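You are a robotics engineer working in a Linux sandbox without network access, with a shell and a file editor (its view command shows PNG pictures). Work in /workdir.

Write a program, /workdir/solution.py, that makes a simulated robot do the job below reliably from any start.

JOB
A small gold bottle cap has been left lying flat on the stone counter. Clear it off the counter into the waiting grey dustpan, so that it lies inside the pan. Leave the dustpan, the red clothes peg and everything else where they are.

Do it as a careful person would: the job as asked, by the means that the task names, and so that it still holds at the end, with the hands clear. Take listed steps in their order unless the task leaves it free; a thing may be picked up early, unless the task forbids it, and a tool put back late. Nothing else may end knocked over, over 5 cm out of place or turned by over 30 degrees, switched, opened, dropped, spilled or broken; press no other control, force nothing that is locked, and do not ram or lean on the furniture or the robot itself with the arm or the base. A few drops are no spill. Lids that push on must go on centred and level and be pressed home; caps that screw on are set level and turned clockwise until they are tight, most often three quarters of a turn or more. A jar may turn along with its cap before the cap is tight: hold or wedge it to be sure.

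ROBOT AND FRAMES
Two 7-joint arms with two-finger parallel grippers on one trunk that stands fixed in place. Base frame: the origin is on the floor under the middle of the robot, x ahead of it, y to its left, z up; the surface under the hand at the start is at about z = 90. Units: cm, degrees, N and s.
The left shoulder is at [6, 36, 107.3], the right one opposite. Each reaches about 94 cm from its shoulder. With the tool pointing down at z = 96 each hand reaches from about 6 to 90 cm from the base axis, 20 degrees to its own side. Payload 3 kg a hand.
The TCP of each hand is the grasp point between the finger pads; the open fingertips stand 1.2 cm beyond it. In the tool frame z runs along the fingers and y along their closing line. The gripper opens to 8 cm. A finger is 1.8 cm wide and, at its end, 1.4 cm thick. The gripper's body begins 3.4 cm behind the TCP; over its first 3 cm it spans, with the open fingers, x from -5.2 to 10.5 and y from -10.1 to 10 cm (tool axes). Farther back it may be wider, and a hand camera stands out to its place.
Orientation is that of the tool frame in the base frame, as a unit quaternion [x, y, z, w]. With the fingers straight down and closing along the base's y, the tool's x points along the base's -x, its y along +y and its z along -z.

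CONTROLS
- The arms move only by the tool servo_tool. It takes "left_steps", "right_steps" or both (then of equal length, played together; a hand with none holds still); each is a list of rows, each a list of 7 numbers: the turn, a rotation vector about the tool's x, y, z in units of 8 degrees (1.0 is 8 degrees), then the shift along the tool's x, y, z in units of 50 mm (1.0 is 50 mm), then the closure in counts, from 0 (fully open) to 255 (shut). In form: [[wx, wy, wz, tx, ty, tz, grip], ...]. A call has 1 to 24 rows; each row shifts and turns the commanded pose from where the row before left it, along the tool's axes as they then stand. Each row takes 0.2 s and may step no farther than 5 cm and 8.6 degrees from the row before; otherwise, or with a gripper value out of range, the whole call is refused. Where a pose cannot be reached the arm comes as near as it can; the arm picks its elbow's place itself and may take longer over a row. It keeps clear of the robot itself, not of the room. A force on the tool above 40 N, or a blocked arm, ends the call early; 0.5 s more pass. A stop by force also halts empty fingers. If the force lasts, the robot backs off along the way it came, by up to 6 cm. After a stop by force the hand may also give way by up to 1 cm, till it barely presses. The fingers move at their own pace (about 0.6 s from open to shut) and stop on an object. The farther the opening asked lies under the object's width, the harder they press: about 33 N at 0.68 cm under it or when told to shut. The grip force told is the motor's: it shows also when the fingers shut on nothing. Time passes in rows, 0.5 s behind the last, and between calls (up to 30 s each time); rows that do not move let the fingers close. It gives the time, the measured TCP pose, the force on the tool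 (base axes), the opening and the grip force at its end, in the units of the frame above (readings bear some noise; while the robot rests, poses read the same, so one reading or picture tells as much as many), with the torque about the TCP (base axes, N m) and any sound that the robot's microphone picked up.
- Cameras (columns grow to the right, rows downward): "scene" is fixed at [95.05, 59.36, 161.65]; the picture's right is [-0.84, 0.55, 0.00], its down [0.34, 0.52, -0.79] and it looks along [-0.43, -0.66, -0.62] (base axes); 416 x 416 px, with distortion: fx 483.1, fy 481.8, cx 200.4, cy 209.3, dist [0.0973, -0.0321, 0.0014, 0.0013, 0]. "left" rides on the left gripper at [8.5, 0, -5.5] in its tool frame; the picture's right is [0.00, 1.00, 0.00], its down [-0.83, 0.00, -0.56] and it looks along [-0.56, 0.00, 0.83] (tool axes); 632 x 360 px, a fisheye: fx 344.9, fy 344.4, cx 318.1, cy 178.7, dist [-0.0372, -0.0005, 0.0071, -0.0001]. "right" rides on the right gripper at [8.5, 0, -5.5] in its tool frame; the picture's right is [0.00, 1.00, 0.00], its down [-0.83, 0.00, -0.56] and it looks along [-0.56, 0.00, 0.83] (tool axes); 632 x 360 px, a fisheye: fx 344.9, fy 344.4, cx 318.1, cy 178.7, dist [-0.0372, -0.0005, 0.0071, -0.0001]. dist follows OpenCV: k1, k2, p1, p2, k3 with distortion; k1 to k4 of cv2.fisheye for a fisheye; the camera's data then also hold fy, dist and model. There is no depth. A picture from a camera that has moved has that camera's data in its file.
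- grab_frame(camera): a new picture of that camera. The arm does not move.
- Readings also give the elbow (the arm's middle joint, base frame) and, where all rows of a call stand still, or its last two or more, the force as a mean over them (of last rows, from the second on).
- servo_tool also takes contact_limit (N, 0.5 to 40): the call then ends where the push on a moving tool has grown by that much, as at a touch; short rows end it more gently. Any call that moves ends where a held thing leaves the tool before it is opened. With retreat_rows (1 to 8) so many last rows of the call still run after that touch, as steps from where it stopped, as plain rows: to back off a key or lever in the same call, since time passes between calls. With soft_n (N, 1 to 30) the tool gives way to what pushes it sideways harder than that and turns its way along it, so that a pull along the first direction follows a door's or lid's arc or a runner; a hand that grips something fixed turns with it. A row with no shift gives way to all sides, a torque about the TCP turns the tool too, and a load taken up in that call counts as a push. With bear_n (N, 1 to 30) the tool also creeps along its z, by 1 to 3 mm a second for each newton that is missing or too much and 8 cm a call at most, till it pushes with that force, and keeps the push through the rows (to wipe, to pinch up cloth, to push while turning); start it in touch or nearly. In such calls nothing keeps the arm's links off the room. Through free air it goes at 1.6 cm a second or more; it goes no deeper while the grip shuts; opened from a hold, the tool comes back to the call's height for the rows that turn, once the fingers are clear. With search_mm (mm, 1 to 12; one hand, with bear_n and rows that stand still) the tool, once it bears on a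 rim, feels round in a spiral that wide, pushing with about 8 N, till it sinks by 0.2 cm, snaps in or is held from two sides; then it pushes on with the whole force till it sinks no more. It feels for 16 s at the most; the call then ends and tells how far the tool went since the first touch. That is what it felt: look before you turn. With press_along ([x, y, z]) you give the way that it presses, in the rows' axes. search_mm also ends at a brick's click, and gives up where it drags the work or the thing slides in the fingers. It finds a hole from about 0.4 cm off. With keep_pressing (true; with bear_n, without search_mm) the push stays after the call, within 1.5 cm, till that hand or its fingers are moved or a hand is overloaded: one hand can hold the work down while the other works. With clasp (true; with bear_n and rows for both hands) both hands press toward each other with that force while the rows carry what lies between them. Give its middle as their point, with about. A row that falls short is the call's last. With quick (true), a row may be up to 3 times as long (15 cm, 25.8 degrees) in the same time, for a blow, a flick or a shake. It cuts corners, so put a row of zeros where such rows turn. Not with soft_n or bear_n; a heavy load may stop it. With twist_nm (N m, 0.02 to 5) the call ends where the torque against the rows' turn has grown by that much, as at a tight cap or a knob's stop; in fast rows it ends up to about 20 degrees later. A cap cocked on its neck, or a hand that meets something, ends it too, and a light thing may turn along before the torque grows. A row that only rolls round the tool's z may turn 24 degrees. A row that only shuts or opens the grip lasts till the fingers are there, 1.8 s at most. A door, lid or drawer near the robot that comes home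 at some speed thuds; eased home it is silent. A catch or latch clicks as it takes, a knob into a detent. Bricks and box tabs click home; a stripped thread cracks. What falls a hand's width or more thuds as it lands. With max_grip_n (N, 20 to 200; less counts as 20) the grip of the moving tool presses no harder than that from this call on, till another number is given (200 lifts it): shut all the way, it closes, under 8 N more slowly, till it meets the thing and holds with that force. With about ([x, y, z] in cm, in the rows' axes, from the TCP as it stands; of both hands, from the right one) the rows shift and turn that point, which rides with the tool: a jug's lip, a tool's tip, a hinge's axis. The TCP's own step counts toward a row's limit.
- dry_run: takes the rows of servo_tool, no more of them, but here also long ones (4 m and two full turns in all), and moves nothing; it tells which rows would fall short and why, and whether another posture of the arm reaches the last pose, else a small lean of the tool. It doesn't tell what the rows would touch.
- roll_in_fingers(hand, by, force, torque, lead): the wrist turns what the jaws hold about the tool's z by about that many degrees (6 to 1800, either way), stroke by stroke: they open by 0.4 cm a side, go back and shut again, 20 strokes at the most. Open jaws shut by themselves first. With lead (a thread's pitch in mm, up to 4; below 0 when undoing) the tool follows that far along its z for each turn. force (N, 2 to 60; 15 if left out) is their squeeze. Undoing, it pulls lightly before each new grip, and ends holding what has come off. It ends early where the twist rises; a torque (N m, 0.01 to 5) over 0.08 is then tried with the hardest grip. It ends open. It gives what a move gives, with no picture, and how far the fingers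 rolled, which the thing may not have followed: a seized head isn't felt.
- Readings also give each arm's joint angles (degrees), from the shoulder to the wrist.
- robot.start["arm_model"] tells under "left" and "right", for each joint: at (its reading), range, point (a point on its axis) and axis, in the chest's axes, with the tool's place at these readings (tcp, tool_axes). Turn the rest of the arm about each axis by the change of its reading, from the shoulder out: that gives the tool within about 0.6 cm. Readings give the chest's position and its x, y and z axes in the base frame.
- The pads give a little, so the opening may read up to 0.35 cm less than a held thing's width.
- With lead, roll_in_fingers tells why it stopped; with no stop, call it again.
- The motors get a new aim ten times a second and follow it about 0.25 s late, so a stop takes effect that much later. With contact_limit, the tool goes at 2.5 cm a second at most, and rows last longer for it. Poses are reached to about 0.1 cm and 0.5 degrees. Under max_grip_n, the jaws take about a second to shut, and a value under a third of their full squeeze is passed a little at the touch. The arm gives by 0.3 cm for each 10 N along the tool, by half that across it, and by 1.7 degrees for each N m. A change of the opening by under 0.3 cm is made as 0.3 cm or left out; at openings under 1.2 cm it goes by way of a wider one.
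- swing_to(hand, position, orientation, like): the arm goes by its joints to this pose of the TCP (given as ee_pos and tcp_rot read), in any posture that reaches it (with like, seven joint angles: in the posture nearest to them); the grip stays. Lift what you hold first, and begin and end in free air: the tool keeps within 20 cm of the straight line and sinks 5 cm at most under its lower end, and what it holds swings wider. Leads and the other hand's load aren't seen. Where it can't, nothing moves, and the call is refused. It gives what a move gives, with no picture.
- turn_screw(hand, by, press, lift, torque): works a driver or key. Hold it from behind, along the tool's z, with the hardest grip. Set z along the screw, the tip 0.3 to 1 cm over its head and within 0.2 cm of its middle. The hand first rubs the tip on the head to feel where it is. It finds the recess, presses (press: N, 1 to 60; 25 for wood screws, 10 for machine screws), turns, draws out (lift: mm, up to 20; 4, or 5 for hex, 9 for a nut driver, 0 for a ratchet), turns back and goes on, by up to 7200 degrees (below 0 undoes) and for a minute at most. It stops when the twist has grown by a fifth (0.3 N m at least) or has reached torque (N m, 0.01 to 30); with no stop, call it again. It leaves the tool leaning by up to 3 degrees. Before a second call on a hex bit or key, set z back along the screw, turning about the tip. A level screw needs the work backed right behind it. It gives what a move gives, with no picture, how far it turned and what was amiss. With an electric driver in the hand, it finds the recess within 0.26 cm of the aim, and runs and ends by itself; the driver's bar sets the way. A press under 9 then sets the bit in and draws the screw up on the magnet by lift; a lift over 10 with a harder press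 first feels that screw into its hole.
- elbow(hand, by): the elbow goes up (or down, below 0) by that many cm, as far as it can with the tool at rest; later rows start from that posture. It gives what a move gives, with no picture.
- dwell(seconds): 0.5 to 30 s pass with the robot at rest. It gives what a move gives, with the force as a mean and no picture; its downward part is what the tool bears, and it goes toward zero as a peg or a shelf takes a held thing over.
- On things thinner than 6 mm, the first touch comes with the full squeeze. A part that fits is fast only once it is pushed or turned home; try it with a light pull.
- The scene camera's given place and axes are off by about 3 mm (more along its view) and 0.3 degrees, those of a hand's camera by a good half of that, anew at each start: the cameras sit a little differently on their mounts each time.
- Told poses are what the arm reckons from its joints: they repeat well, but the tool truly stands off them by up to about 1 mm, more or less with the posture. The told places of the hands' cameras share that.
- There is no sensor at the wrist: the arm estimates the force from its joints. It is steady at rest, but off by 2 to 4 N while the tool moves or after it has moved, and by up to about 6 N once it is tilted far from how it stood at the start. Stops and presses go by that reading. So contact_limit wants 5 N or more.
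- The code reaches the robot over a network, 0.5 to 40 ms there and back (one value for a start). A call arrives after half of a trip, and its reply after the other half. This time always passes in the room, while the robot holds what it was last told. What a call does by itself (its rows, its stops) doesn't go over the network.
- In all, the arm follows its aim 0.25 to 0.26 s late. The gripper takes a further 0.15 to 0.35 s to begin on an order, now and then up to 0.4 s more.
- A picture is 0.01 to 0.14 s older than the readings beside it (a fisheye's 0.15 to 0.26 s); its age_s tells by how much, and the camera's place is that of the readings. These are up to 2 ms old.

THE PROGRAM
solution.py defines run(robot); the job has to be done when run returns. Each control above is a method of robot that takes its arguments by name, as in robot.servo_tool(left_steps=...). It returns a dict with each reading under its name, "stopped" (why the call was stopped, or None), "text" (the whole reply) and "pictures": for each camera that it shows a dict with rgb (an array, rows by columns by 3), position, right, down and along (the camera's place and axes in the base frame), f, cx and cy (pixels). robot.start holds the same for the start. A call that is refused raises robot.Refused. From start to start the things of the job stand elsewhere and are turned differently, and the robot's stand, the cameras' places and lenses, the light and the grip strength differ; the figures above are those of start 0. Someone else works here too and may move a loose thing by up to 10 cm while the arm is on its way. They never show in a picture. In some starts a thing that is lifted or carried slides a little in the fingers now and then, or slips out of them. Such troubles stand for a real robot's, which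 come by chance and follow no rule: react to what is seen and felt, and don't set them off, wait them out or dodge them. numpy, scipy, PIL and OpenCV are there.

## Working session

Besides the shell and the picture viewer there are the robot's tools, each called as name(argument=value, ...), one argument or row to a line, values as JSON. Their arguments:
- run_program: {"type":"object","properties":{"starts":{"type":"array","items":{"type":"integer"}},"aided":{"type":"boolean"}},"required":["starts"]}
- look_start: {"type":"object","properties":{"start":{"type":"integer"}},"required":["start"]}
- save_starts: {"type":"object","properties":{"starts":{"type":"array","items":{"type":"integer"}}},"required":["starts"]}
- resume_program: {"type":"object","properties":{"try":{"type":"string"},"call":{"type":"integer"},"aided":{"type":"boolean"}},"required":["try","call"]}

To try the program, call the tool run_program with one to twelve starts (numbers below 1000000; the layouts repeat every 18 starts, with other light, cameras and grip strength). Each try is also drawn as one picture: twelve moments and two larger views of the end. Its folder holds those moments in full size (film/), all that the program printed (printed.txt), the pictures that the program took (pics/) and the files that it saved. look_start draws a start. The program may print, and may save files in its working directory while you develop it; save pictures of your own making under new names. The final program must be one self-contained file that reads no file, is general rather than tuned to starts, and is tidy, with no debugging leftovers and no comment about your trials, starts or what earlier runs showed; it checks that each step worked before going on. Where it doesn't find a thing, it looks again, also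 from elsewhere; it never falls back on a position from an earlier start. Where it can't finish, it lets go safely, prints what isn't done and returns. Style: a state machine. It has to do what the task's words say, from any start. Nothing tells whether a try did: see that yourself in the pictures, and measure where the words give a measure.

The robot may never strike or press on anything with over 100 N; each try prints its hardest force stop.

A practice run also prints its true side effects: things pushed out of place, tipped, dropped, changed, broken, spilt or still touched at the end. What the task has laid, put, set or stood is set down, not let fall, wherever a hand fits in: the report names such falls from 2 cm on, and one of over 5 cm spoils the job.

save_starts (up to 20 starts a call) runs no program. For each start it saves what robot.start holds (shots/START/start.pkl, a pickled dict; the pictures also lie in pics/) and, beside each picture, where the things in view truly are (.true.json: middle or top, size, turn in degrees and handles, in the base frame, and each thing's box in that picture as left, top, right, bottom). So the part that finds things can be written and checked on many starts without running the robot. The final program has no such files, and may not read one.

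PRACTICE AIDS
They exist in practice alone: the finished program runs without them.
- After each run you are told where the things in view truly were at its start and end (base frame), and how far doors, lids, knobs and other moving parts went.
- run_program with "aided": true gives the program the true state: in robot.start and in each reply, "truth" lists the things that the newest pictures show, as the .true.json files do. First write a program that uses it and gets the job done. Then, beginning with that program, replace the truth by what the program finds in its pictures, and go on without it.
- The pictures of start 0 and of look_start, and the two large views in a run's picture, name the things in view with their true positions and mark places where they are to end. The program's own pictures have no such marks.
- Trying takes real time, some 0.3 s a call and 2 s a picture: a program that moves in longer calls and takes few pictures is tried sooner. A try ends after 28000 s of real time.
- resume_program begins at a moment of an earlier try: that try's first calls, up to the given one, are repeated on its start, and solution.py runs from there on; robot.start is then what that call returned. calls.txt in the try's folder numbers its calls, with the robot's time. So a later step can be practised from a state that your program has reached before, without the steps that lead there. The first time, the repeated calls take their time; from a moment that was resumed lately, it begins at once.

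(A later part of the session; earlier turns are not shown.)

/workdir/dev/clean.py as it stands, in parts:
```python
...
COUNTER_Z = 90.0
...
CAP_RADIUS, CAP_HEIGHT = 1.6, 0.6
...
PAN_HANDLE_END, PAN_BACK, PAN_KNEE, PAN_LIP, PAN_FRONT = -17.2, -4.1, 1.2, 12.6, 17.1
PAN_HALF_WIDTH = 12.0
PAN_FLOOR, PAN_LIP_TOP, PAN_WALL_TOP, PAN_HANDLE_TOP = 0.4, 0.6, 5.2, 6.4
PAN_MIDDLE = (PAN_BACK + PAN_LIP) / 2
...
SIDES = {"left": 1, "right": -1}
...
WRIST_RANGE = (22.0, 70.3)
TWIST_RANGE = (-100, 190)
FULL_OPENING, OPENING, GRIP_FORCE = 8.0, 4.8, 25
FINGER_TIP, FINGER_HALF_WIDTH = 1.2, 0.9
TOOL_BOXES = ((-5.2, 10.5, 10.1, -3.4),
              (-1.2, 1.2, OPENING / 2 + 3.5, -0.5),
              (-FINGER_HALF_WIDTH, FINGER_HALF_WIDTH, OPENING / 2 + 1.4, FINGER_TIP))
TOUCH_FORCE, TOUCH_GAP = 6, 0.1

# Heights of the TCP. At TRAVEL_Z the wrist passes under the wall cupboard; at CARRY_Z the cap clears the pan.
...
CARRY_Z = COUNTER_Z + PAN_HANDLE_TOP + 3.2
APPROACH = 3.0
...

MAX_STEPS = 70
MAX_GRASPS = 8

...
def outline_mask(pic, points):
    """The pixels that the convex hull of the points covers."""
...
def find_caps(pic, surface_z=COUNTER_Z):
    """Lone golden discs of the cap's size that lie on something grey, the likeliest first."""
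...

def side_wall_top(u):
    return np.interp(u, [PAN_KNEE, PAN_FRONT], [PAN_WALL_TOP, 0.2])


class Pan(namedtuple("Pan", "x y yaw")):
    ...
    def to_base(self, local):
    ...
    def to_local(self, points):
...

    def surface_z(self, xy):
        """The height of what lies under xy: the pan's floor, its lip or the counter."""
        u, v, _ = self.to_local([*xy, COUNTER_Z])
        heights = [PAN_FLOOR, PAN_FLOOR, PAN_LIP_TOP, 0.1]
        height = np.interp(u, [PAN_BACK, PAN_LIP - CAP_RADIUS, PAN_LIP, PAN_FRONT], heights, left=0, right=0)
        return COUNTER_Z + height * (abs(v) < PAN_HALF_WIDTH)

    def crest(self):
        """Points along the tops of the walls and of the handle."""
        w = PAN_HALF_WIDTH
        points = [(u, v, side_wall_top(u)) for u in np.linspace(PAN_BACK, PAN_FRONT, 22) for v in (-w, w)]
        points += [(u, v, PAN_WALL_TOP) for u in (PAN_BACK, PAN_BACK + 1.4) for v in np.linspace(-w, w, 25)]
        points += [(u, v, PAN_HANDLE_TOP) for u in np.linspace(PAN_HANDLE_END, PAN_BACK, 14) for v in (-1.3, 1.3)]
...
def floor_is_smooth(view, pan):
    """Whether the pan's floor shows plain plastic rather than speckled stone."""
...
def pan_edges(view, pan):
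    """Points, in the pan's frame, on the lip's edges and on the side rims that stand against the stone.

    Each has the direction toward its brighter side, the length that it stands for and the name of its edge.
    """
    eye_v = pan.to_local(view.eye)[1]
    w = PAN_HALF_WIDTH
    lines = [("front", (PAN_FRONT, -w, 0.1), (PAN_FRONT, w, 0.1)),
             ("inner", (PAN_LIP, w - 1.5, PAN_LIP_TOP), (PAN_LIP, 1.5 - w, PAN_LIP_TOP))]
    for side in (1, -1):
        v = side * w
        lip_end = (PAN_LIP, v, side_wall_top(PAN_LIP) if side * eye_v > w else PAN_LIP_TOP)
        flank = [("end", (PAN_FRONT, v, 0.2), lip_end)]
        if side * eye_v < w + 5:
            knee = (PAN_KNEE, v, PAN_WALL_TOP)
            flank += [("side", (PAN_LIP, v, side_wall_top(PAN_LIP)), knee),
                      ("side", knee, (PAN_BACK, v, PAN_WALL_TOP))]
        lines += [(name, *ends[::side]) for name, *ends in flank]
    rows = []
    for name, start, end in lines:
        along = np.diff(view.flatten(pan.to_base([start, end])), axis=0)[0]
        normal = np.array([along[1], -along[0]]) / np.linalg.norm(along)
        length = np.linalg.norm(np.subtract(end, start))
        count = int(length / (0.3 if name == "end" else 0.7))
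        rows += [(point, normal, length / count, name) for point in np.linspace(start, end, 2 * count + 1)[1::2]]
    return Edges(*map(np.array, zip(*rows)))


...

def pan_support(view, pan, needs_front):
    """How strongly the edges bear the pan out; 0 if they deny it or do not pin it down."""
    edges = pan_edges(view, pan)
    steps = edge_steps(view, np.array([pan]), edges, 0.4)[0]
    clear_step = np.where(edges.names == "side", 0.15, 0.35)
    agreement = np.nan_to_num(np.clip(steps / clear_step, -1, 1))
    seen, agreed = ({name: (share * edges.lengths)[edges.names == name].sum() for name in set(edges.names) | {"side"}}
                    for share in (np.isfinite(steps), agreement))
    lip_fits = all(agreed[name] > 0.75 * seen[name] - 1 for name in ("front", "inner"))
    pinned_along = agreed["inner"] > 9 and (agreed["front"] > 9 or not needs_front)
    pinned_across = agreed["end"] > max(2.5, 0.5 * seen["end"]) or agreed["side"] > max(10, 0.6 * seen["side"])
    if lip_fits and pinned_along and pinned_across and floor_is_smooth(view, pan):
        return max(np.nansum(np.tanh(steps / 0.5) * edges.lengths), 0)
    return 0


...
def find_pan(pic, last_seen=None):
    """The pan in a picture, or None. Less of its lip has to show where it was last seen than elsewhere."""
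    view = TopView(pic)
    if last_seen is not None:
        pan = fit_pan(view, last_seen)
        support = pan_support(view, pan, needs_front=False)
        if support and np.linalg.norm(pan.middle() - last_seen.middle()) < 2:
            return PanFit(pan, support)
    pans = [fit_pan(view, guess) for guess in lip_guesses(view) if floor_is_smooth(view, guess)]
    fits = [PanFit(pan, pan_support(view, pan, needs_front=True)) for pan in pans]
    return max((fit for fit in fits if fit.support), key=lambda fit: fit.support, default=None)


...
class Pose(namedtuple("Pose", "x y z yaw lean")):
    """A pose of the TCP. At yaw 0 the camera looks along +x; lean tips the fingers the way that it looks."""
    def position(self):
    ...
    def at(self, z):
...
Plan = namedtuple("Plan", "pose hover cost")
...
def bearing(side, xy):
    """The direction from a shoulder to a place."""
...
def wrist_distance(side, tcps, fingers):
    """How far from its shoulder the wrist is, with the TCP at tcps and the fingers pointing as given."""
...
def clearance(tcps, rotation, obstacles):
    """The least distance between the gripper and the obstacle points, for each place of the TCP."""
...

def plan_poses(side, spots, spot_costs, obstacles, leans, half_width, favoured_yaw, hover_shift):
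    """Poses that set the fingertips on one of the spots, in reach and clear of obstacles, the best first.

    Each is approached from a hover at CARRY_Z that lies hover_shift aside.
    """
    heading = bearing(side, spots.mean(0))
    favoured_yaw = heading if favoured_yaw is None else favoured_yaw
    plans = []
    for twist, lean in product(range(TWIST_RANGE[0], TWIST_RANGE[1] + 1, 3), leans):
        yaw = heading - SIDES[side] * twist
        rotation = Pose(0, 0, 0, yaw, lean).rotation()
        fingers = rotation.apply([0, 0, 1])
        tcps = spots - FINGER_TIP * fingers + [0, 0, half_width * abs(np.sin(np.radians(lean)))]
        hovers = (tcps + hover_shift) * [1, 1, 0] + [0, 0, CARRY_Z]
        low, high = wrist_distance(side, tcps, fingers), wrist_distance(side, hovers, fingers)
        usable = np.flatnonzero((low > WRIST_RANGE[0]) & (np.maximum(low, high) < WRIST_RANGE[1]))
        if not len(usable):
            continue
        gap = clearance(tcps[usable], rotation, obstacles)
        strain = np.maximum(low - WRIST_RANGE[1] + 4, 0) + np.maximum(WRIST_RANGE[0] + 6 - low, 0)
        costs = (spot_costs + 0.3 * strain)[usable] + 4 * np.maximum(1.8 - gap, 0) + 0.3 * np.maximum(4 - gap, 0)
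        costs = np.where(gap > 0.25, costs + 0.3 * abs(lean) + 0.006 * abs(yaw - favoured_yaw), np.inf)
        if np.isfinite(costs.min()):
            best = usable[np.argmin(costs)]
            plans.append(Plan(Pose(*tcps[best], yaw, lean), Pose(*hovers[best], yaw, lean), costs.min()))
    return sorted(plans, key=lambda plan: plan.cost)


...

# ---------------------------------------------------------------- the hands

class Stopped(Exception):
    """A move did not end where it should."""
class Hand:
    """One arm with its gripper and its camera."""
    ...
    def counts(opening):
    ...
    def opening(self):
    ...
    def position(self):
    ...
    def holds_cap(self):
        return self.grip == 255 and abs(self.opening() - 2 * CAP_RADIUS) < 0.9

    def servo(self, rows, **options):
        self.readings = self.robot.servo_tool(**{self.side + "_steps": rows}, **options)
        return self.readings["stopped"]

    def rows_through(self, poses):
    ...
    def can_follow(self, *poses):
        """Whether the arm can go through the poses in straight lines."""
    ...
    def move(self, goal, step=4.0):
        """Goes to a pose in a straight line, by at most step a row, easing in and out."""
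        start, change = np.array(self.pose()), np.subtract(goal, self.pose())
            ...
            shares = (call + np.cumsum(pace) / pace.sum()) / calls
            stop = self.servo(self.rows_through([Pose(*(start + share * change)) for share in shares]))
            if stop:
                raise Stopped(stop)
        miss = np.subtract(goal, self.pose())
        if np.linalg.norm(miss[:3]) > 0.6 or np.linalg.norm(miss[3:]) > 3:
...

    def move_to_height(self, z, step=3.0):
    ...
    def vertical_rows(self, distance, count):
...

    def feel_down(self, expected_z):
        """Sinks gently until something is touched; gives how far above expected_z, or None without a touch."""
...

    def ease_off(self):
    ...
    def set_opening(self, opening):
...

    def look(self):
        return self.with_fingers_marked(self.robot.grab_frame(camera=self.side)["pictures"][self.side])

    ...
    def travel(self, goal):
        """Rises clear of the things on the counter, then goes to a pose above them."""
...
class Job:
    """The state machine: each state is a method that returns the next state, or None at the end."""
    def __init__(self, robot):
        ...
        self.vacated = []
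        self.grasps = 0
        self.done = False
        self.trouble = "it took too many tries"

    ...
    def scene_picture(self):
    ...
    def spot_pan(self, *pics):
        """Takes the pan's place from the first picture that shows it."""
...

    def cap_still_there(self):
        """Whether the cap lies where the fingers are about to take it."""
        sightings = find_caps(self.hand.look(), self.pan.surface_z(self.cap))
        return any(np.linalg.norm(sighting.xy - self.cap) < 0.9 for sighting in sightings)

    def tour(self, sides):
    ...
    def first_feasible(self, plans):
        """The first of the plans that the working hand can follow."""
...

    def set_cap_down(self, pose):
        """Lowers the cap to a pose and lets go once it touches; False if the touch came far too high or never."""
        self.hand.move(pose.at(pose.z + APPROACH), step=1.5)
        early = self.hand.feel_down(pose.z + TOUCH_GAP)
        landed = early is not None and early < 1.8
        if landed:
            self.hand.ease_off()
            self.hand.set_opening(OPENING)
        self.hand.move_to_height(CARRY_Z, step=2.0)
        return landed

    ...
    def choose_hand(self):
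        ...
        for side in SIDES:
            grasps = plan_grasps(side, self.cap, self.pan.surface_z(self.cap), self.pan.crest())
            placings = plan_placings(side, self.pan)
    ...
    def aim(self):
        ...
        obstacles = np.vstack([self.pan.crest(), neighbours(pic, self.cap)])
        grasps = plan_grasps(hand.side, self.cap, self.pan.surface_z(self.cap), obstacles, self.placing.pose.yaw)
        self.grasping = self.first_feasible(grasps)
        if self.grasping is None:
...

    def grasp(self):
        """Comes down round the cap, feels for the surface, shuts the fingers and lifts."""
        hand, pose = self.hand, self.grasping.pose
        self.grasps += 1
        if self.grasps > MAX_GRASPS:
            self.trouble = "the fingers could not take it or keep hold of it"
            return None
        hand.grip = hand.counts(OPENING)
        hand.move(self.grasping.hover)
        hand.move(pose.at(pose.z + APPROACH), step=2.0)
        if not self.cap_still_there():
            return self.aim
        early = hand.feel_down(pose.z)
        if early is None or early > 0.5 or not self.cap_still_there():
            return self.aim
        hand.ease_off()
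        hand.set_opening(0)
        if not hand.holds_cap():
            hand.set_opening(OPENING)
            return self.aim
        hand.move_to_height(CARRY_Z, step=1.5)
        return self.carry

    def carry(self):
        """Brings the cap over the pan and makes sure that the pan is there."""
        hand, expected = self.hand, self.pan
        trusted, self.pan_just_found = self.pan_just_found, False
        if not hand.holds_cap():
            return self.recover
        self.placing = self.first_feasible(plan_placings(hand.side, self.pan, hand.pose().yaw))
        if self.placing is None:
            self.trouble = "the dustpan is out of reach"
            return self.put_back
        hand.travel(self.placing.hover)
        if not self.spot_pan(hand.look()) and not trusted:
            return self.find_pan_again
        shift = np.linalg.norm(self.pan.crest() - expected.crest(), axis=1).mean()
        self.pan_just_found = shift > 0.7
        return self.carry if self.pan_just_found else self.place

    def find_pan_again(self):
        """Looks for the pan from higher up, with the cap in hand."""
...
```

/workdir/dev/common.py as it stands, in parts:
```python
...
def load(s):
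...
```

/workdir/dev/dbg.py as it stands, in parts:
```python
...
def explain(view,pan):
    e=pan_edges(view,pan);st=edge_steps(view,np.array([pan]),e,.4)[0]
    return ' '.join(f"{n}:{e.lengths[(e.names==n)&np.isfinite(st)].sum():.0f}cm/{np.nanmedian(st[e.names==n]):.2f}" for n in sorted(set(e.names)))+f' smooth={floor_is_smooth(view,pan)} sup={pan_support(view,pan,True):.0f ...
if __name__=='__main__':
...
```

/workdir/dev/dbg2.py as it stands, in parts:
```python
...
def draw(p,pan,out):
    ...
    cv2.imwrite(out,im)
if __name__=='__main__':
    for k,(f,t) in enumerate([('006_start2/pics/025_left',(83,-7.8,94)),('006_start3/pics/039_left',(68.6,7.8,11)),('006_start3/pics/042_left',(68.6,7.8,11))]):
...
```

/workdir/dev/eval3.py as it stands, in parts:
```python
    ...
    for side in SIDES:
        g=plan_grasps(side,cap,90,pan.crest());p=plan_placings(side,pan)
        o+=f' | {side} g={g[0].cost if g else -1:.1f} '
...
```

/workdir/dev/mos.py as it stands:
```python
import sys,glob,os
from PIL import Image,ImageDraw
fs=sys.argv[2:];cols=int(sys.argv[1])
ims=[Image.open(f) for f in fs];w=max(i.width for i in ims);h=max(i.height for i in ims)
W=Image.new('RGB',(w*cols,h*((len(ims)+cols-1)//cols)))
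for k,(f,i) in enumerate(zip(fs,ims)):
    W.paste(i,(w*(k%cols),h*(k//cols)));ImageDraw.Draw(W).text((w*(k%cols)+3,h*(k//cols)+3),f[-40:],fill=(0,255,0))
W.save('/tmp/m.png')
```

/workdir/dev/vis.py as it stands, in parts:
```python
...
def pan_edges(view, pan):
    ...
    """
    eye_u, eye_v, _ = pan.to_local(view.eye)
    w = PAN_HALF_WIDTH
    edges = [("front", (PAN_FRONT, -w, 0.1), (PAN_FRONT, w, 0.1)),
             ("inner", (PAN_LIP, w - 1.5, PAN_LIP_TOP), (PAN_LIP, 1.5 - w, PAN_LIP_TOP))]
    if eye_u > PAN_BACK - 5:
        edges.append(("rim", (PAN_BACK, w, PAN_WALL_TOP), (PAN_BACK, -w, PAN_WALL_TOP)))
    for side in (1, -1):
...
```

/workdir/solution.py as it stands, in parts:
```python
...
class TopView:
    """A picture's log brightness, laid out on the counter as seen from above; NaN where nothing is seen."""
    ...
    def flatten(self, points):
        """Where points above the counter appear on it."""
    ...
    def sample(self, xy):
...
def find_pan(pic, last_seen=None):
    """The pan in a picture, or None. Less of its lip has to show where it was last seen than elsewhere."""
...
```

```bash
cd /workdir && cp dev/clean.py dev/clean_v1.py && python3 - <<'EOF'
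import re
s=open('dev/clean.py').read()
def rep(a,b,n=1):
    global s
    assert s.count(a)==n,(a,s.count(a))
    s=s.replace(a,b)

rep("PAN_FLOOR, PAN_LIP_TOP, PAN_WALL_TOP, PAN_HANDLE_TOP = 0.4, 0.6, 5.2, 6.4","PAN_FLOOR, PAN_LIP_TOP, PAN_WALL_TOP, PAN_HANDLE_TOP = 0.4, 0.75, 5.2, 6.4")
rep('''FULL_OPENING, OPENING, GRIP_FORCE = 8.0, 4.8, 25
FINGER_TIP, FINGER_HALF_WIDTH = 1.2, 0.9
TOOL_BOXES = ((-5.2, 10.5, 10.1, -3.4),
              (-1.2, 1.2, OPENING / 2 + 3.5, -0.5),
              (-FINGER_HALF_WIDTH, FINGER_HALF_WIDTH, OPENING / 2 + 1.4, FINGER_TIP))
TOUCH_FORCE, TOUCH_GAP = 6, 0.1
''','''FULL_OPENING, OPENING = 8.0, 4.8
FINGER_TIP, FINGER_HALF_WIDTH, FINGER_HALF_SPAN = 1.2, 0.9, OPENING / 2 + 1.4
TOOL_BOXES = ((-5.2, 10.5, 10.1, -4.6),
              (-1.5, 1.5, 10.1, -3.4),
              (-1.2, 1.2, FINGER_HALF_SPAN + 2.1, -0.5),
              (-FINGER_HALF_WIDTH, FINGER_HALF_WIDTH, FINGER_HALF_SPAN, FINGER_TIP))
GRIP_FORCE, TOUCH_FORCE, BEARING_FORCE = 20, 6, 7
''')
rep("MAX_STEPS = 70\nMAX_GRASPS = 8","MAX_STEPS = 140\nMAX_GRASPS = 16")

rep('''    def surface_z(self, xy):
        """The height of what lies under xy: the pan's floor, its lip or the counter."""
        u, v, _ = self.to_local([*xy, COUNTER_Z])
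        heights = [PAN_FLOOR, PAN_FLOOR, PAN_LIP_TOP, 0.1]
        height = np.interp(u, [PAN_BACK, PAN_LIP - CAP_RADIUS, PAN_LIP, PAN_FRONT], heights, left=0, right=0)
        return COUNTER_Z + height * (abs(v) < PAN_HALF_WIDTH)

    def crest(self):
        """Points along the tops of the walls and of the handle."""
        w = PAN_HALF_WIDTH
        points = [(u, v, side_wall_top(u)) for u in np.linspace(PAN_BACK, PAN_FRONT, 22) for v in (-w, w)]
''','''    def surface(self, xy):
        """What a cap at xy rests on: the pan's floor, its lip or the counter."""
        u, v, _ = self.to_local([*xy, COUNTER_Z])
        if u < PAN_BACK or abs(v) > PAN_HALF_WIDTH:
            return COUNTER
        profile = [PAN_LIP - CAP_RADIUS, PAN_LIP, PAN_FRONT + 0.3], [PAN_FLOOR, PAN_LIP_TOP, 0]
        inward, height, outward = np.interp([u - 1, u, u + 1], *profile)
        normal = self.to_base([inward - outward, 0, 2]) - self.to_base([0, 0, 0])
        return Surface(COUNTER_Z + height, normal / np.linalg.norm(normal))

    def shelters(self, points):
        """Which points lie behind the pan, where its wall and handle keep the gripper from the counter."""
        u, v, _ = self.to_local(points).T
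        return (u > PAN_HANDLE_END - 3) & (u < PAN_BACK + 1) & (np.abs(v) < PAN_HALF_WIDTH + 2)

    def crest(self):
        """Points along the tops of the walls and of the handle."""
        w = PAN_HALF_WIDTH
        points = [(u, v, side_wall_top(u)) for u in np.linspace(PAN_BACK, PAN_FRONT - 2, 21) for v in (-w, w)]
''')
rep('''def side_wall_top(u):''','''Surface = namedtuple("Surface", "z normal")
COUNTER = Surface(COUNTER_Z, np.array([0, 0, 1.0]))


def side_wall_top(u):''')

rep('''    eye_v = pan.to_local(view.eye)[1]
    w = PAN_HALF_WIDTH
    lines = [("front", (PAN_FRONT, -w, 0.1), (PAN_FRONT, w, 0.1)),
             ("inner", (PAN_LIP, w - 1.5, PAN_LIP_TOP), (PAN_LIP, 1.5 - w, PAN_LIP_TOP))]
''','''    eye_u, eye_v, _ = pan.to_local(view.eye)
    w = PAN_HALF_WIDTH
    inner = PAN_LIP_TOP if eye_u > PAN_LIP else PAN_FLOOR
    lines = [("front", (PAN_FRONT, -w, 0.1), (PAN_FRONT, w, 0.1)),
             ("inner", (PAN_LIP, w - 1.5, inner), (PAN_LIP, 1.5 - w, inner))]
''')
rep('''def pan_support(view, pan, needs_front):
    """How strongly the edges bear the pan out; 0 if they deny it or do not pin it down."""''','''def pan_support(view, pan, expected):
    """How strongly the edges bear the pan out; 0 if they deny it or do not pin it down.

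    Less of the pan has to show where it is expected than elsewhere.
    """''')
rep('''    pinned_along = agreed["inner"] > 9 and (agreed["front"] > 9 or not needs_front)
    pinned_across = agreed["end"] > max(2.5, 0.5 * seen["end"]) or agreed["side"] > max(10, 0.6 * seen["side"])
    if lip_fits and pinned_along and pinned_across and floor_is_smooth(view, pan):
        return max(np.nansum(np.tanh(steps / 0.5) * edges.lengths), 0)
''','''    least_lip, least_end, least_side = (7, 1.2, 6) if expected else (9, 2.5, 10)
    pinned_along = agreed["inner"] > least_lip and (expected or agreed["front"] > least_lip)
    pinned_across = (agreed["end"] > max(least_end, 0.5 * seen["end"])
                     or agreed["side"] > max(least_side, 0.6 * seen["side"]))
    if lip_fits and pinned_along and pinned_across and floor_is_smooth(view, pan):
        return max(np.nansum(np.tanh(steps / 0.5) * edges.lengths), 0)
''')
rep('''    """The pan in a picture, or None. Less of its lip has to show where it was last seen than elsewhere."""''','''    """The pan in a picture, or None."""''')
rep("needs_front=False","expected=True")
rep("needs_front=True","expected=False")

a=s.index("def plan_poses("); b=s.index("# ---------------------------------------------------------------- the hands")
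s=s[:a]+'''def plan_poses(side, spots, spot_costs, normal, obstacles, leans, half_width, favoured_yaw, hover_shift):
    """Poses that set the fingertips flat on one of the spots, in reach and clear of obstacles, the best first.

    Each is approached from a hover at CARRY_Z that lies hover_shift aside.
    """
    heading = bearing(side, spots.mean(0))
    favoured_yaw = heading if favoured_yaw is None else favoured_yaw
    plans = []
    for twist, lean in product(range(TWIST_RANGE[0], TWIST_RANGE[1] + 1, 3), leans):
        yaw = heading - SIDES[side] * twist
        rotation = Pose(0, 0, 0, yaw, lean).rotation()
        fingers = rotation.apply([0, 0, 1])
        pitch, roll, _ = np.abs(rotation.inv().apply(normal))
        tcps = spots - FINGER_TIP * fingers + [0, 0, half_width * pitch + FINGER_HALF_SPAN * roll]
        hovers = (tcps + hover_shift) * [1, 1, 0] + [0, 0, CARRY_Z]
        low, high = wrist_distance(side, tcps, fingers), wrist_distance(side, hovers, fingers)
        usable = np.flatnonzero((low > WRIST_RANGE[0]) & (np.maximum(low, high) < WRIST_RANGE[1]))
        if not len(usable):
            continue
        gap = clearance(tcps[usable], rotation, obstacles)
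        strain = np.maximum(low - WRIST_RANGE[1] + 4, 0) + np.maximum(WRIST_RANGE[0] + 6 - low, 0)
        crowding = 12 * np.maximum(0.5 - gap, 0) + 2.5 * np.maximum(1.8 - gap, 0) + 0.3 * np.maximum(4 - gap, 0)
        costs = (spot_costs + 0.3 * strain)[usable] + np.where(gap > -0.3, crowding, np.inf)
        best = usable[np.argmin(costs)]
        cost = costs.min() + 25 * (pitch + 3 * roll) + 0.006 * abs(yaw - favoured_yaw)
        if np.isfinite(cost):
            plans.append(Plan(Pose(*tcps[best], yaw, lean), Pose(*hovers[best], yaw, lean), cost))
    return sorted(plans, key=lambda plan: plan.cost)


def plan_grasps(side, cap, surface, obstacles, favoured_yaw=None):
    """Ways to stand the fingertips beside the cap, a little off its middle where it is hemmed in."""
    offsets = np.array(list(product((-0.3, 0, 0.3), (-0.3, 0, 0.3), (0,))))
    return plan_poses(side, offsets + [*cap, surface.z], 4 * np.linalg.norm(offsets, axis=1), surface.normal,
                      obstacles, (0, -9, 9), FINGER_HALF_WIDTH, favoured_yaw, np.zeros(3))


def plan_placings(side, pan, favoured_yaw=None):
    """Ways to set the cap down near the middle of the pan's floor, from a hover that has the lip in view."""
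    local = np.array([(PAN_MIDDLE + du, v, PAN_FLOOR) for du in range(-4, 6) for v in range(-8, 9)])
    off_middle = np.hypot(local[:, 0] - PAN_MIDDLE, 0.7 * local[:, 1])
    toward_lip = pan.to_base([3, 0, 0]) - pan.to_base([0, 0, 0])
    return plan_poses(side, pan.to_base(local), 0.7 * off_middle, COUNTER.normal, pan.crest(), (0, -12, 12, -24),
                      CAP_RADIUS, favoured_yaw, toward_lip)


def plan_routes(pan, start, end):
    """Ways to carry the cap, the best first: short, and not over places from which it could not be retrieved."""
    def cost(route):
        corners = np.array([start, *route])[:, :3]
        return sum(np.linalg.norm(b - a) * (1 + 6 * pan.shelters(np.linspace(a, b, 40)).mean())
                   for a, b in zip(corners, corners[1:]))

    halfway = Pose(*np.mean([start, end], axis=0))
    bends = pan.to_base(list(product((-12, -7, -2, 3), (-19, -15, 15, 19), (0,))))
    return sorted([[end]] + [[halfway._replace(x=x, y=y), end] for x, y, _ in bends], key=cost)


'''+s[b:]

rep('''        return self.grip == 255 and abs(self.opening() - 2 * CAP_RADIUS) < 0.9

    def servo(self, rows, **options):
        self.readings = self.robot.servo_tool(**{self.side + "_steps": rows}, **options)
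        return self.readings["stopped"]
''','''        return self.grip == 255 and abs(self.opening() - 2 * CAP_RADIUS) < 0.5

    def servo(self, rows, **options):
        """Plays rows; True if they ended at a touch that was asked for. Any other stop raises Stopped."""
        self.readings = self.robot.servo_tool(**{self.side + "_steps": rows}, **options)
        stop = self.readings["stopped"]
        if stop and ("contact_limit" not in options or "left the tool" in stop):
            raise Stopped(stop)
        return bool(stop)
''')
rep('''            stop = self.servo(self.rows_through([Pose(*(start + share * change)) for share in shares]))
            if stop:
                raise Stopped(stop)
''','''            self.servo(self.rows_through([Pose(*(start + share * change)) for share in shares]))
''')
a=s.index("    def feel_down("); b=s.index("    def look(self)")
s=s[:a]+'''    def rise(self, distance):
        self.servo(self.vertical_rows(distance, 1))

    def feel_down(self, expected_z):
        """Sinks gently until something is touched; gives how far above expected_z, or None without a touch.

        The force reading drifts in motion, so an early touch counts only when it is felt twice.
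        """
        early = np.inf
        for attempt in range(4):
            if attempt:
                self.rise(0.4)
            depth = self.position()[2] - expected_z + 0.8
            count = int(np.clip(np.ceil(depth / 0.18), 1, 24))
            if not self.servo(self.vertical_rows(-depth, count), contact_limit=TOUCH_FORCE):
                return None
            last, early = early, self.position()[2] - expected_z
            if early < 0.25 or abs(last - early) < 0.12:
                break
        return early

    def open(self):
        self.grip = self.counts(OPENING)
        self.servo([[0, 0, 0, 0, 0, 0, self.grip]] * 2)

    def pinch(self):
        """Shuts the fingers lightly while they bear on the surface; True unless they ride up the cap's skirt."""
        height = self.position()[2]
        self.grip = 255
        self.servo([[0, 0, 0, 0, 0, 0, self.grip]] * 2, max_grip_n=GRIP_FORCE, bear_n=BEARING_FORCE)
        return self.position()[2] < height + 0.08

    def with_fingers_marked(self, pic):
        """This hand's picture, with a mask of what the fingers and a held cap hide."""
        profile = ((-0.1, 1.3), (1.5, 1.3), (-0.1, -3.0), (1.6, 0.0), (3.6, -1.9), (3.6, -3.0))
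        solids = [[(x, sign * (self.opening() / 2 + y), z) for x in (-1.0, 1.0) for y, z in profile]
                  for sign in (-1, 1)]
        if self.holds_cap():
            solids.append([(1.85 * np.cos(a), 1.7 * np.sin(a), z) for a in np.arange(0, 6.28, 0.3) for z in (0.5, 1.3)])
        masks = [outline_mask(pic, self.position() + self.rotation().apply(solid)) for solid in solids]
        return {**pic, "hidden": np.any(masks, axis=0)}

'''+s[b:]

rep('''        self.grasps = 0
''','''        self.grasps = self.misses = 0
''')
rep('''    def cap_still_there(self):
        """Whether the cap lies where the fingers are about to take it."""
        sightings = find_caps(self.hand.look(), self.pan.surface_z(self.cap))
        return any(np.linalg.norm(sighting.xy - self.cap) < 0.9 for sighting in sightings)
''','''    def cap_offset(self):
        """How far a close look shows the cap from where it was thought to be; None if it is not near there."""
        offsets = [sighting.xy - self.cap for sighting in find_caps(self.hand.look(), self.pan.surface(self.cap).z)]
        return next((offset for offset in offsets if np.linalg.norm(offset) < 1.3), None)
''')
rep('''        early = self.hand.feel_down(pose.z + TOUCH_GAP)
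        landed = early is not None and early < 1.8
        if landed:
            self.hand.ease_off()
            self.hand.set_opening(OPENING)
''','''        early = self.hand.feel_down(pose.z)
        landed = early is not None and early < 1.5
        if landed:
            self.hand.rise(0.1)
            self.hand.open()
''')
rep("grasps = plan_grasps(side, self.cap, self.pan.surface_z(self.cap), self.pan.crest())","grasps = plan_grasps(side, self.cap, self.pan.surface(self.cap), self.pan.crest())")
rep('''        grasps = plan_grasps(hand.side, self.cap, self.pan.surface_z(self.cap), obstacles, self.placing.pose.yaw)
''','''        yaw = self.placing.pose.yaw + (0, 40, -40, 80, -80)[self.misses % 5]
        grasps = plan_grasps(hand.side, self.cap, self.pan.surface(self.cap), obstacles, yaw)
''')
a=s.index("    def grasp(self)"); b=s.index("    def find_pan_again")
s=s[:a]+'''    def grasp(self):
        """Comes down round the cap, feels for the surface, pinches the cap's rim and lifts it."""
        hand, pose = self.hand, self.grasping.pose
        self.grasps += 1
        if self.grasps > MAX_GRASPS:
            self.trouble = "the fingers could not take it or keep hold of it"
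            return None
        hand.grip = hand.counts(OPENING)
        hand.move(self.grasping.hover)
        hand.move(pose.at(pose.z + APPROACH), step=2.0)
        offset = self.cap_offset()
        if offset is None:
            return self.aim
        self.cap = self.cap + offset
        hand.move(Pose(*(pose + np.array([*offset, APPROACH / 2, 0, 0]))))
        early = hand.feel_down(pose.z)
        offset = self.cap_offset()
        if early is not None and early < 0.5 and offset is not None:
            seated = hand.pinch()
            if hand.holds_cap() and (seated or self.misses > 2):
                hand.move_to_height(CARRY_Z, step=1.5)
                return self.carry
            hand.open()
        self.misses += 1
        return self.aim

    def carry(self):
        """Brings the cap over the pan and makes sure that the pan is still there."""
        hand, expected = self.hand, self.pan
        trusted, self.pan_just_found = self.pan_just_found, False
        if not hand.holds_cap():
            return self.recover
        if not self.choose_placing():
            return self.put_back
        routes = plan_routes(self.pan, hand.pose(), self.placing.hover)
        for pose in next((route for route in routes if hand.can_follow(*route)), [self.placing.hover]):
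            hand.travel(pose)
        if not (self.spot_pan(hand.look()) or trusted or self.spot_pan(self.scene_picture())):
            return self.find_pan_again
        shift = np.linalg.norm(self.pan.crest() - expected.crest(), axis=1).mean()
        self.pan_just_found = shift > 2.5
        return self.carry if self.pan_just_found else self.place

'''+s[b:]
rep('''            return self.recover
        return self.check if self.set_cap_down''','''            return self.recover
        if not self.choose_placing():
            return self.put_back
        return self.check if self.set_cap_down''')
rep('''    def set_cap_down(self, pose):''','''    def choose_placing(self):
        """Plans how the working hand is to set the cap into the pan; False if it cannot."""
        self.placing = self.first_feasible(plan_placings(self.hand.side, self.pan, self.hand.pose().yaw))
        if self.placing is None:
            self.trouble = "the dustpan is out of reach"
        return self.placing is not None

    def set_cap_down(self, pose):''')
rep("        hand.set_opening(OPENING)\n        return self.search","        hand.open()\n        return self.search")
open('dev/clean.py','w').write(s)
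EOF
cat > dev/trace.txt <<'EOF'


# ---- development trace
def _trace():
    np.set_printoptions(precision=2, suppress=True)
    def wrap(name):
        f = getattr(Job, name)
        def g(self):
            n = f(self)
            h = self.hand
            uv = self.pan.to_local([*self.cap, 90])[:2] if self.pan and self.cap is not None else None
            print(f"[{h.readings['time']:.1f}] {name} -> {n.__name__ if n else None} {h.side[0]} at={np.array(h.pose()).round(1)} o={h.opening()} cap={self.cap} uv={uv} pan={np.array(self.pan) if self.pan else None}")
            return n
        g.__name__ = name
        setattr(Job, name, g)
    for n in STATES.split():
        if hasattr(Job, n): wrap(n)
    fd = Hand.feel_down
    def feel(self, z):
        e = fd(self, z); print("    touch early", e if e is None else round(e, 2)); return e
    Hand.feel_down = feel
    pi = Hand.pinch
    def pinch(self):
        z = self.position()[2]; r = pi(self); print("    pinch", r, round(self.position()[2] - z, 2), self.opening(), self.readings[self.side + "_grasp_force"]); return r
    Hand.pinch = pinch
    co = Job.cap_offset
    def offset(self):
        r = co(self); print("    offset", r); return r
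    Job.cap_offset = offset
    sv = Hand.servo
    def servo(self, rows, **k):
        try:
            r = sv(self, rows, **k)
        except Stopped:
            print("    stop at", self.readings["time"], self.position(), self.opening()); raise
        if r and "changed by as much" not in self.readings["stopped"]: print("    HARD:", self.readings["stopped"], self.position())
        return r
    Hand.servo = servo
STATES = "begin search choose_hand aim grasp drag carry find_pan_again place check put_back recover"
_trace()
EOF
cp dev/clean.py solution.py; sed -i 's/pan_support(view,pan,True):.0f}\/{pan_support(view,pan,False)/pan_support(view,pan,False):.0f}\/{pan_support(view,pan,True)/' dev/dbg.py; sed -i 's/plan_grasps(side,cap,90,/plan_grasps(side,cap,COUNTER,/' dev/eval3.py
python3 dev/dbg2.py 2>/dev/null; python3 dev/mos.py 1 /tmp/d0.png /tmp/d1.png; python3 dev/eval3.py; python3 dev/eval2.py
```

```text
006_start2/pics/025_left [83.27 -7.55 94.9 ] end:3cm/0.88 front:13cm/0.88 inner:11cm/0.68 side:6cm/0.27 smooth=True sup=27/27
   true end:3cm/0.88 front:13cm/0.82 inner:11cm/0.68 side:5cm/0.16 smooth=True sup=25/25
006_start3/pics/039_left [68.48  7.4  11.95] end:9cm/0.76 front:1cm/0.59 inner:21cm/0.77 side:26cm/0.18 smooth=True sup=0/35
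   true end:9cm/0.72 front:0cm/nan inner:21cm/0.64 side:26cm/0.10 smooth=True sup=0/30
006_start3/pics/042_left [68.3   7.37 11.78] end:6cm/0.77 front:0cm/nan inner:21cm/0.84 side:29cm/0.15 smooth=True sup=0/35
   true end:5cm/0.68 front:0cm/nan inner:21cm/0.38 side:31cm/0.11 smooth=True sup=0/22
 0  | left g=0.0 p=1.6 uv=(4.3,-0.0) yaw=-172 rel=-179 lean=0 gap=1.9 | right g=0.0  0.5s
 1  | left g=0.0 p=0.7 uv=(4.2,-0.0) yaw=-54 rel=180 lean=0 gap=1.9 | right g=0.1 p=1.2 uv=(4.2,-0.0) yaw=-53 rel=-179 lean=0 gap=1.8 1.1s
 2  | left g=0.0 p=7.5 uv=(9.2,6.0) yaw=-170 rel=96 lean=0 gap=1.7 | right g=0.0 p=13.1 uv=(7.4,5.2) yaw=-20 rel=-114 lean=12 gap=0.6 0.3s
 3  | left g=0.0 p=1.5 uv=(4.3,-0.0) yaw=-168 rel=-179 lean=0 gap=1.9 | right g=0.0 p=14.0 uv=(6.8,-0.0) yaw=192 rel=-179 lean=-24 gap=1.8 0.4s
 4  | left g=0.0 p=1.2 uv=(4.3,-0.0) yaw=3 rel=-179 lean=0 gap=1.9 | right g=0.0 p=0.7 uv=(4.3,-0.0) yaw=1 rel=179 lean=0 gap=1.9 0.7s
 5  | left g=0.0 p=1.6 uv=(4.2,-0.0) yaw=-76 rel=180 lean=0 gap=1.9 | right g=0.0 p=2.0 uv=(4.2,-0.0) yaw=-73 rel=-177 lean=0 gap=1.6 0.5s
 6  | left g=0.2 p=0.7 uv=(4.2,-0.0) yaw=-41 rel=-179 lean=0 gap=1.9 | right g=0.0 p=1.0 uv=(4.2,-0.0) yaw=-41 rel=-179 lean=0 gap=1.9 0.7s
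 7  | left g=0.0 p=1.6 uv=(4.2,-0.0) yaw=-42 rel=180 lean=0 gap=1.9 | right g=0.0 p=1.6 uv=(4.2,-0.0) yaw=-43 rel=179 lean=0 gap=1.9 0.5s
 8  | left g=0.0 p=4.4 uv=(7.3,-2.0) yaw=3 rel=-164 lean=0 gap=2.0 | right g=0.0 p=0.8 uv=(4.2,0.0) yaw=-14 rel=179 lean=0 gap=1.8 0.6s
 9  | left g=0.0 p=1.4 uv=(4.2,-0.0) yaw=-176 rel=-179 lean=0 gap=1.9 | right g=0.2 p=1.6 uv=(4.2,-0.0) yaw=184 rel=-179 lean=0 gap=1.9 0.6s
10  | left g=0.0 p=0.9 uv=(4.2,0.0) yaw=30 rel=179 lean=0 gap=1.9 | right g=0.0 p=8.6 uv=(7.5,0.0) yaw=33 rel=-178 lean=12 gap=2.7 0.4s
11  | left g=0.4 p=2.6 uv=(6.2,0.0) yaw=61 rel=168 lean=0 gap=1.9 | right g=0.0 p=0.9 uv=(4.2,0.0) yaw=72 rel=179 lean=0 gap=1.8 0.7s
12  | left g=0.0 p=1.2 uv=(4.3,-0.0) yaw=-138 rel=179 lean=0 gap=1.9 | right g=0.0 p=2.7 uv=(5.3,-0.0) yaw=215 rel=172 lean=0 gap=1.7 0.7s
13  | left g=0.0 p=1.3 uv=(4.3,0.0) yaw=-46 rel=179 lean=0 gap=1.9 | right g=1.5 p=1.0 uv=(4.3,0.0) yaw=-46 rel=179 lean=0 gap=1.9 0.6s
14  | left g=0.0 p=6.3 uv=(7.2,-5.0) yaw=-28 rel=52 lean=0 gap=1.0 | right g=0.0 p=1.1 uv=(4.2,0.0) yaw=100 rel=180 lean=0 gap=1.9 0.5s
15  | left g=0.0 p=0.7 uv=(4.3,0.0) yaw=-44 rel=179 lean=0 gap=1.8 | right g=0.0 p=1.0 uv=(4.3,0.0) yaw=-43 rel=180 lean=0 gap=1.9 0.7s
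16  | left g=0.1 p=1.5 uv=(4.2,-0.0) yaw=-195 rel=180 lean=0 gap=1.9 | right g=0.4 p=1.5 uv=(4.2,-0.0) yaw=165 rel=-180 lean=0 gap=1.9 0.7s
17  | left g=0.0 p=0.8 uv=(4.3,-0.0) yaw=17 rel=-179 lean=0 gap=1.9 | right g=0.0 p=8.2 uv=(9.3,7.0) yaw=-63 rel=101 lean=0 gap=1.5 0.5s
BAD 25 scene [1.23356020e+00 1.23571454e+00 5.66213743e-15] -0.17500000000001137 52.82712217380006
28 ['right', 'left'] ['scene', 'left']
37 ['scene'] ['scene']
BAD 56 right [-5.71148766e-01  7.45375601e-01  5.60662627e-15] -3.1750000000000114 27.146264818179027
BAD 68 left [ 2.66993868e+01 -4.78672350e+01  5.60662627e-15] 100.67500000000001 30.676093404465064
BAD 74 right [-3.96070313e-01  9.86785412e-01  5.60662627e-15] -2.6750000000000114 37.091148681442505
BAD 75 left [-3.45851151e-01  7.13637892e-01  5.77315973e-15] -2.8249999999999886 39.718379326740006
77 [ 1.000e-02  6.000e-02 -1.600e-01  5.492e+01] [0.49 0.46 0.59 5.08] [ 1.26  1.35  1.4  66.13]
139 [ 0.2  -0.27  0.51 51.93] [2.28 4.07 8.57 8.08] [ 26.7   47.87 100.68  71.56]
0.487647528322334 1.1761894226074219
```

View /tmp/d0.png

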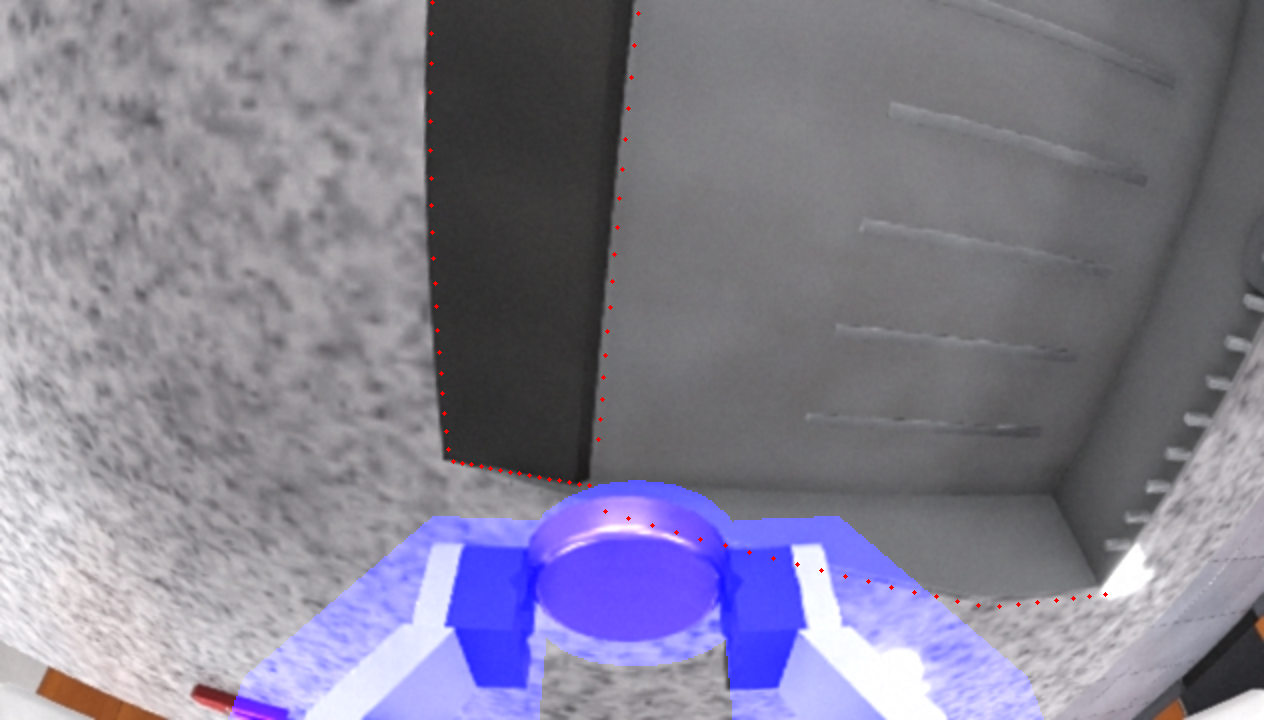

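```bash
cd /workdir && cat > dev/dbg3.py <<'EOF'
import sys;sys.path.insert(0,'/workdir');sys.path.insert(0,'/workdir/dev')
from common import load
from dbg import explain
from dbg2 import draw
from solution import *
class R: pass
for k,(s,c) in enumerate([(68,'left'),(56,'right')]):
    d,T=load(s);r=R();r.start=d;p=Hand(r,c).with_fingers_marked(d['pictures'][c])
    f=find_pan(p);print(f,explain(TopView(p),f.pan),T['dustpan']['centre']);draw(p,f.pan,f'/tmp/d{k}.png')
EOF
python3 dev/dbg3.py; python3 dev/mos.py 1 /tmp/d0.png /tmp/d1.png
```

```text
PanFit(pan=Pan(x=np.float64(25.35798827199293), y=np.float64(-40.091787474810516), yaw=np.float64(20.675)), support=np.float64(30.676093404465064)) end:5cm/0.21 front:24cm/0.64 inner:15cm/0.71 side:0cm/nan smooth=True sup=31/31 [71.1, 0.2, 93.2]
PanFit(pan=Pan(x=np.float64(82.06100989937259), y=np.float64(-8.431664467564177), yaw=np.float64(90.825)), support=np.float64(27.146264818179027)) end:5cm/0.36 front:12cm/0.62 inner:10cm/0.55 side:14cm/0.28 smooth=True sup=27/27 [83.0, -7.8, 93.2]/workdir/dev/dbg.py:8: RuntimeWarning: All-NaN slice encountered
  return ' '.join(f"{n}:{e.lengths[(e.names==n)&np.isfinite(st)].sum():.0f}cm/{np.nanmedian(st[e.names==n]):.2f}" for n in sorted(set(e.names)))+f' smooth={floor_is_smooth(view,pan)} sup={pan_support(view,pan,False):.0f}/{pan_support(view,pan,True):.0f}'
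```

View /tmp/m.png

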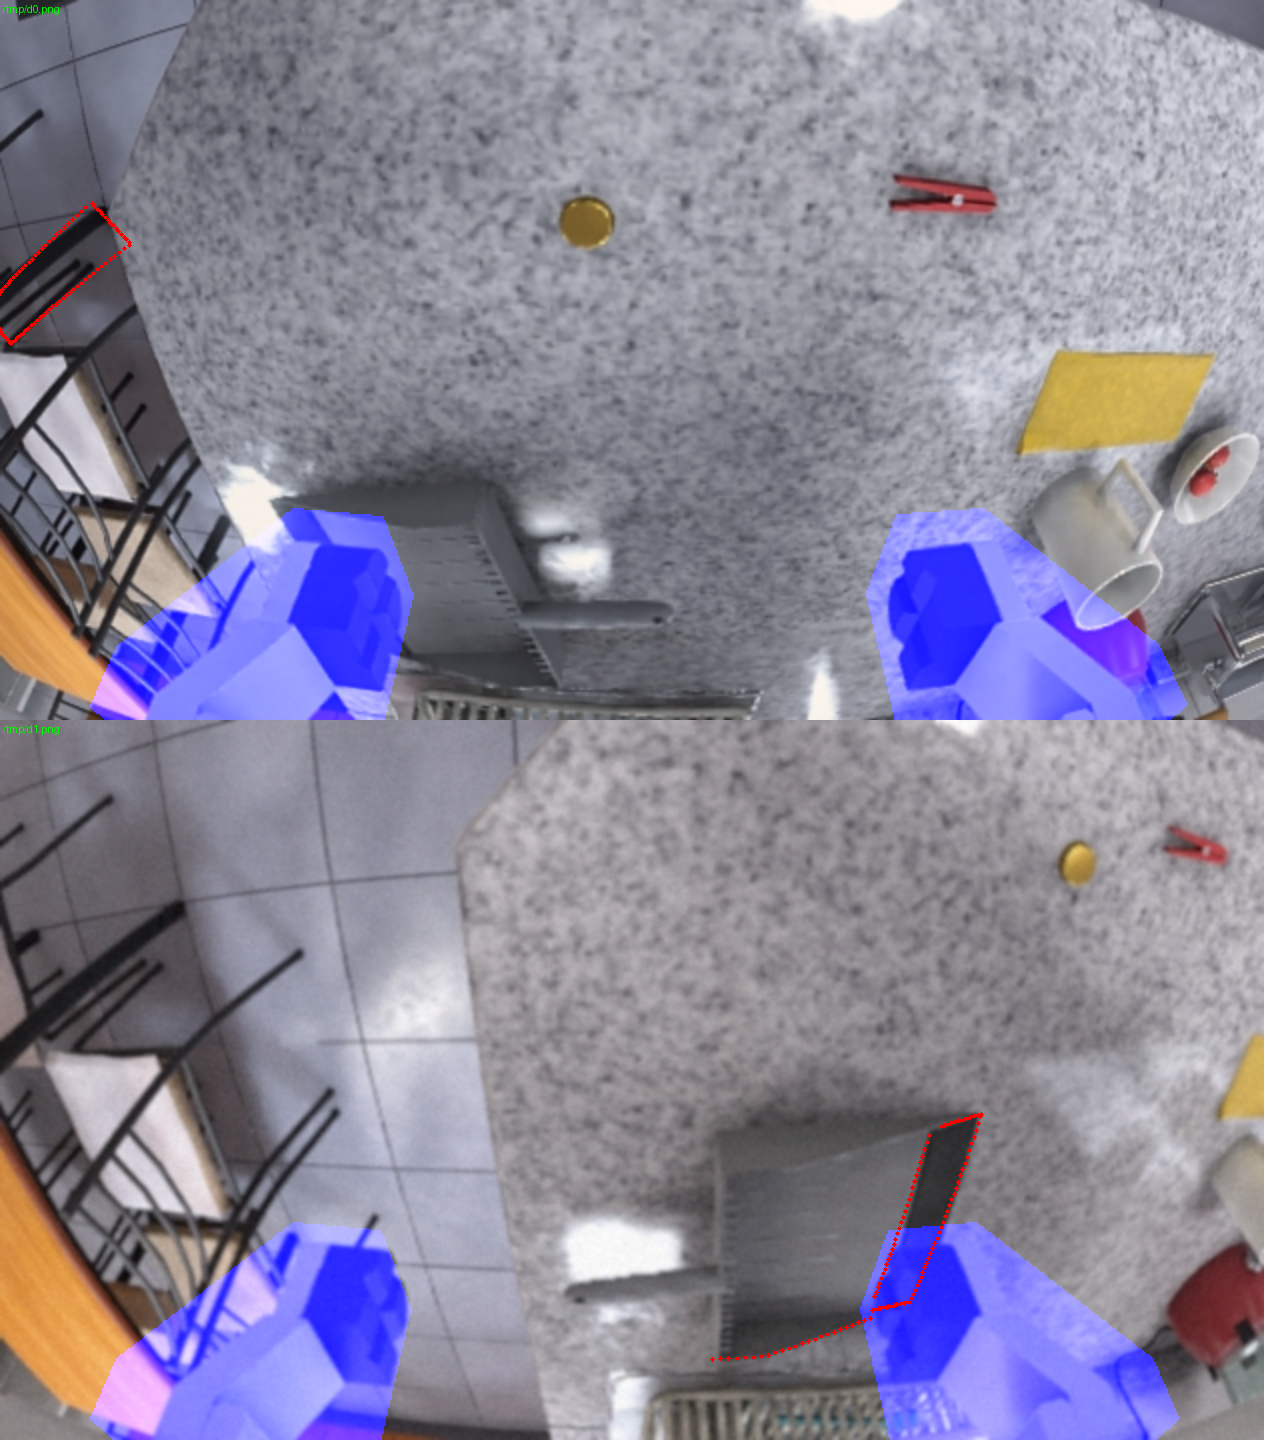

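```bash
cd /workdir && cat > dev/eval4.py <<'EOF'
import sys;sys.path.insert(0,'/workdir');sys.path.insert(0,'/workdir/dev')
from common import load
from solution import *
from multiprocessing import Pool
class R: pass
def stat(view,pan):
    u,v=np.meshgrid(np.arange(13.8,16.1,.5),np.arange(-9,9.1,.5),indexing='ij')
    sh=view.sample(view.flatten(pan.to_base(np.column_stack([u.ravel(),v.ravel(),np.full(u.size,.4)]))))
    sh=sh[np.isfinite(sh)]
    return np.subtract(*np.percentile(sh,[75,25])) if len(sh) else np.nan
def one(s):
    d,T=load(s);r=R();r.start=d;o=[]
    for c,p in d['pictures'].items():
        if c!='scene':p=Hand(r,c).with_fingers_marked(p)
        f=find_pan(p)
        if f:o.append((s,c,stat(TopView(p),f.pan),np.linalg.norm(np.array(f.pan[:2])-T['dustpan']['centre'][:2])>4))
    return o
if __name__=='__main__':
    o=sum(Pool(4).map(one,range(78)),[])
    print([x for x in o if x[3]]);print(sorted([(round(x[2],2),x[0],x[1]) for x in o if not x[3]])[-12:]);print(np.median([x[2] for x in o]))
EOF
nproc; python3 dev/eval4.py
```

```text
2
[(68, 'left', np.float64(0.527855634689331), np.True_)]
[(np.float64(0.17), 45, 'left'), (np.float64(0.17), 49, 'right'), (np.float64(0.17), 65, 'left'), (np.float64(0.18), 15, 'scene'), (np.float64(0.18), 57, 'right'), (np.float64(0.19), 27, 'left'), (np.float64(0.19), 75, 'right'), (np.float64(0.2), 50, 'left'), (np.float64(0.2), 54, 'scene'), (np.float64(0.21), 14, 'right'), (np.float64(0.27), 16, 'left'), (np.float64(0.35), 70, 'left')]
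0.06673479080200195
```

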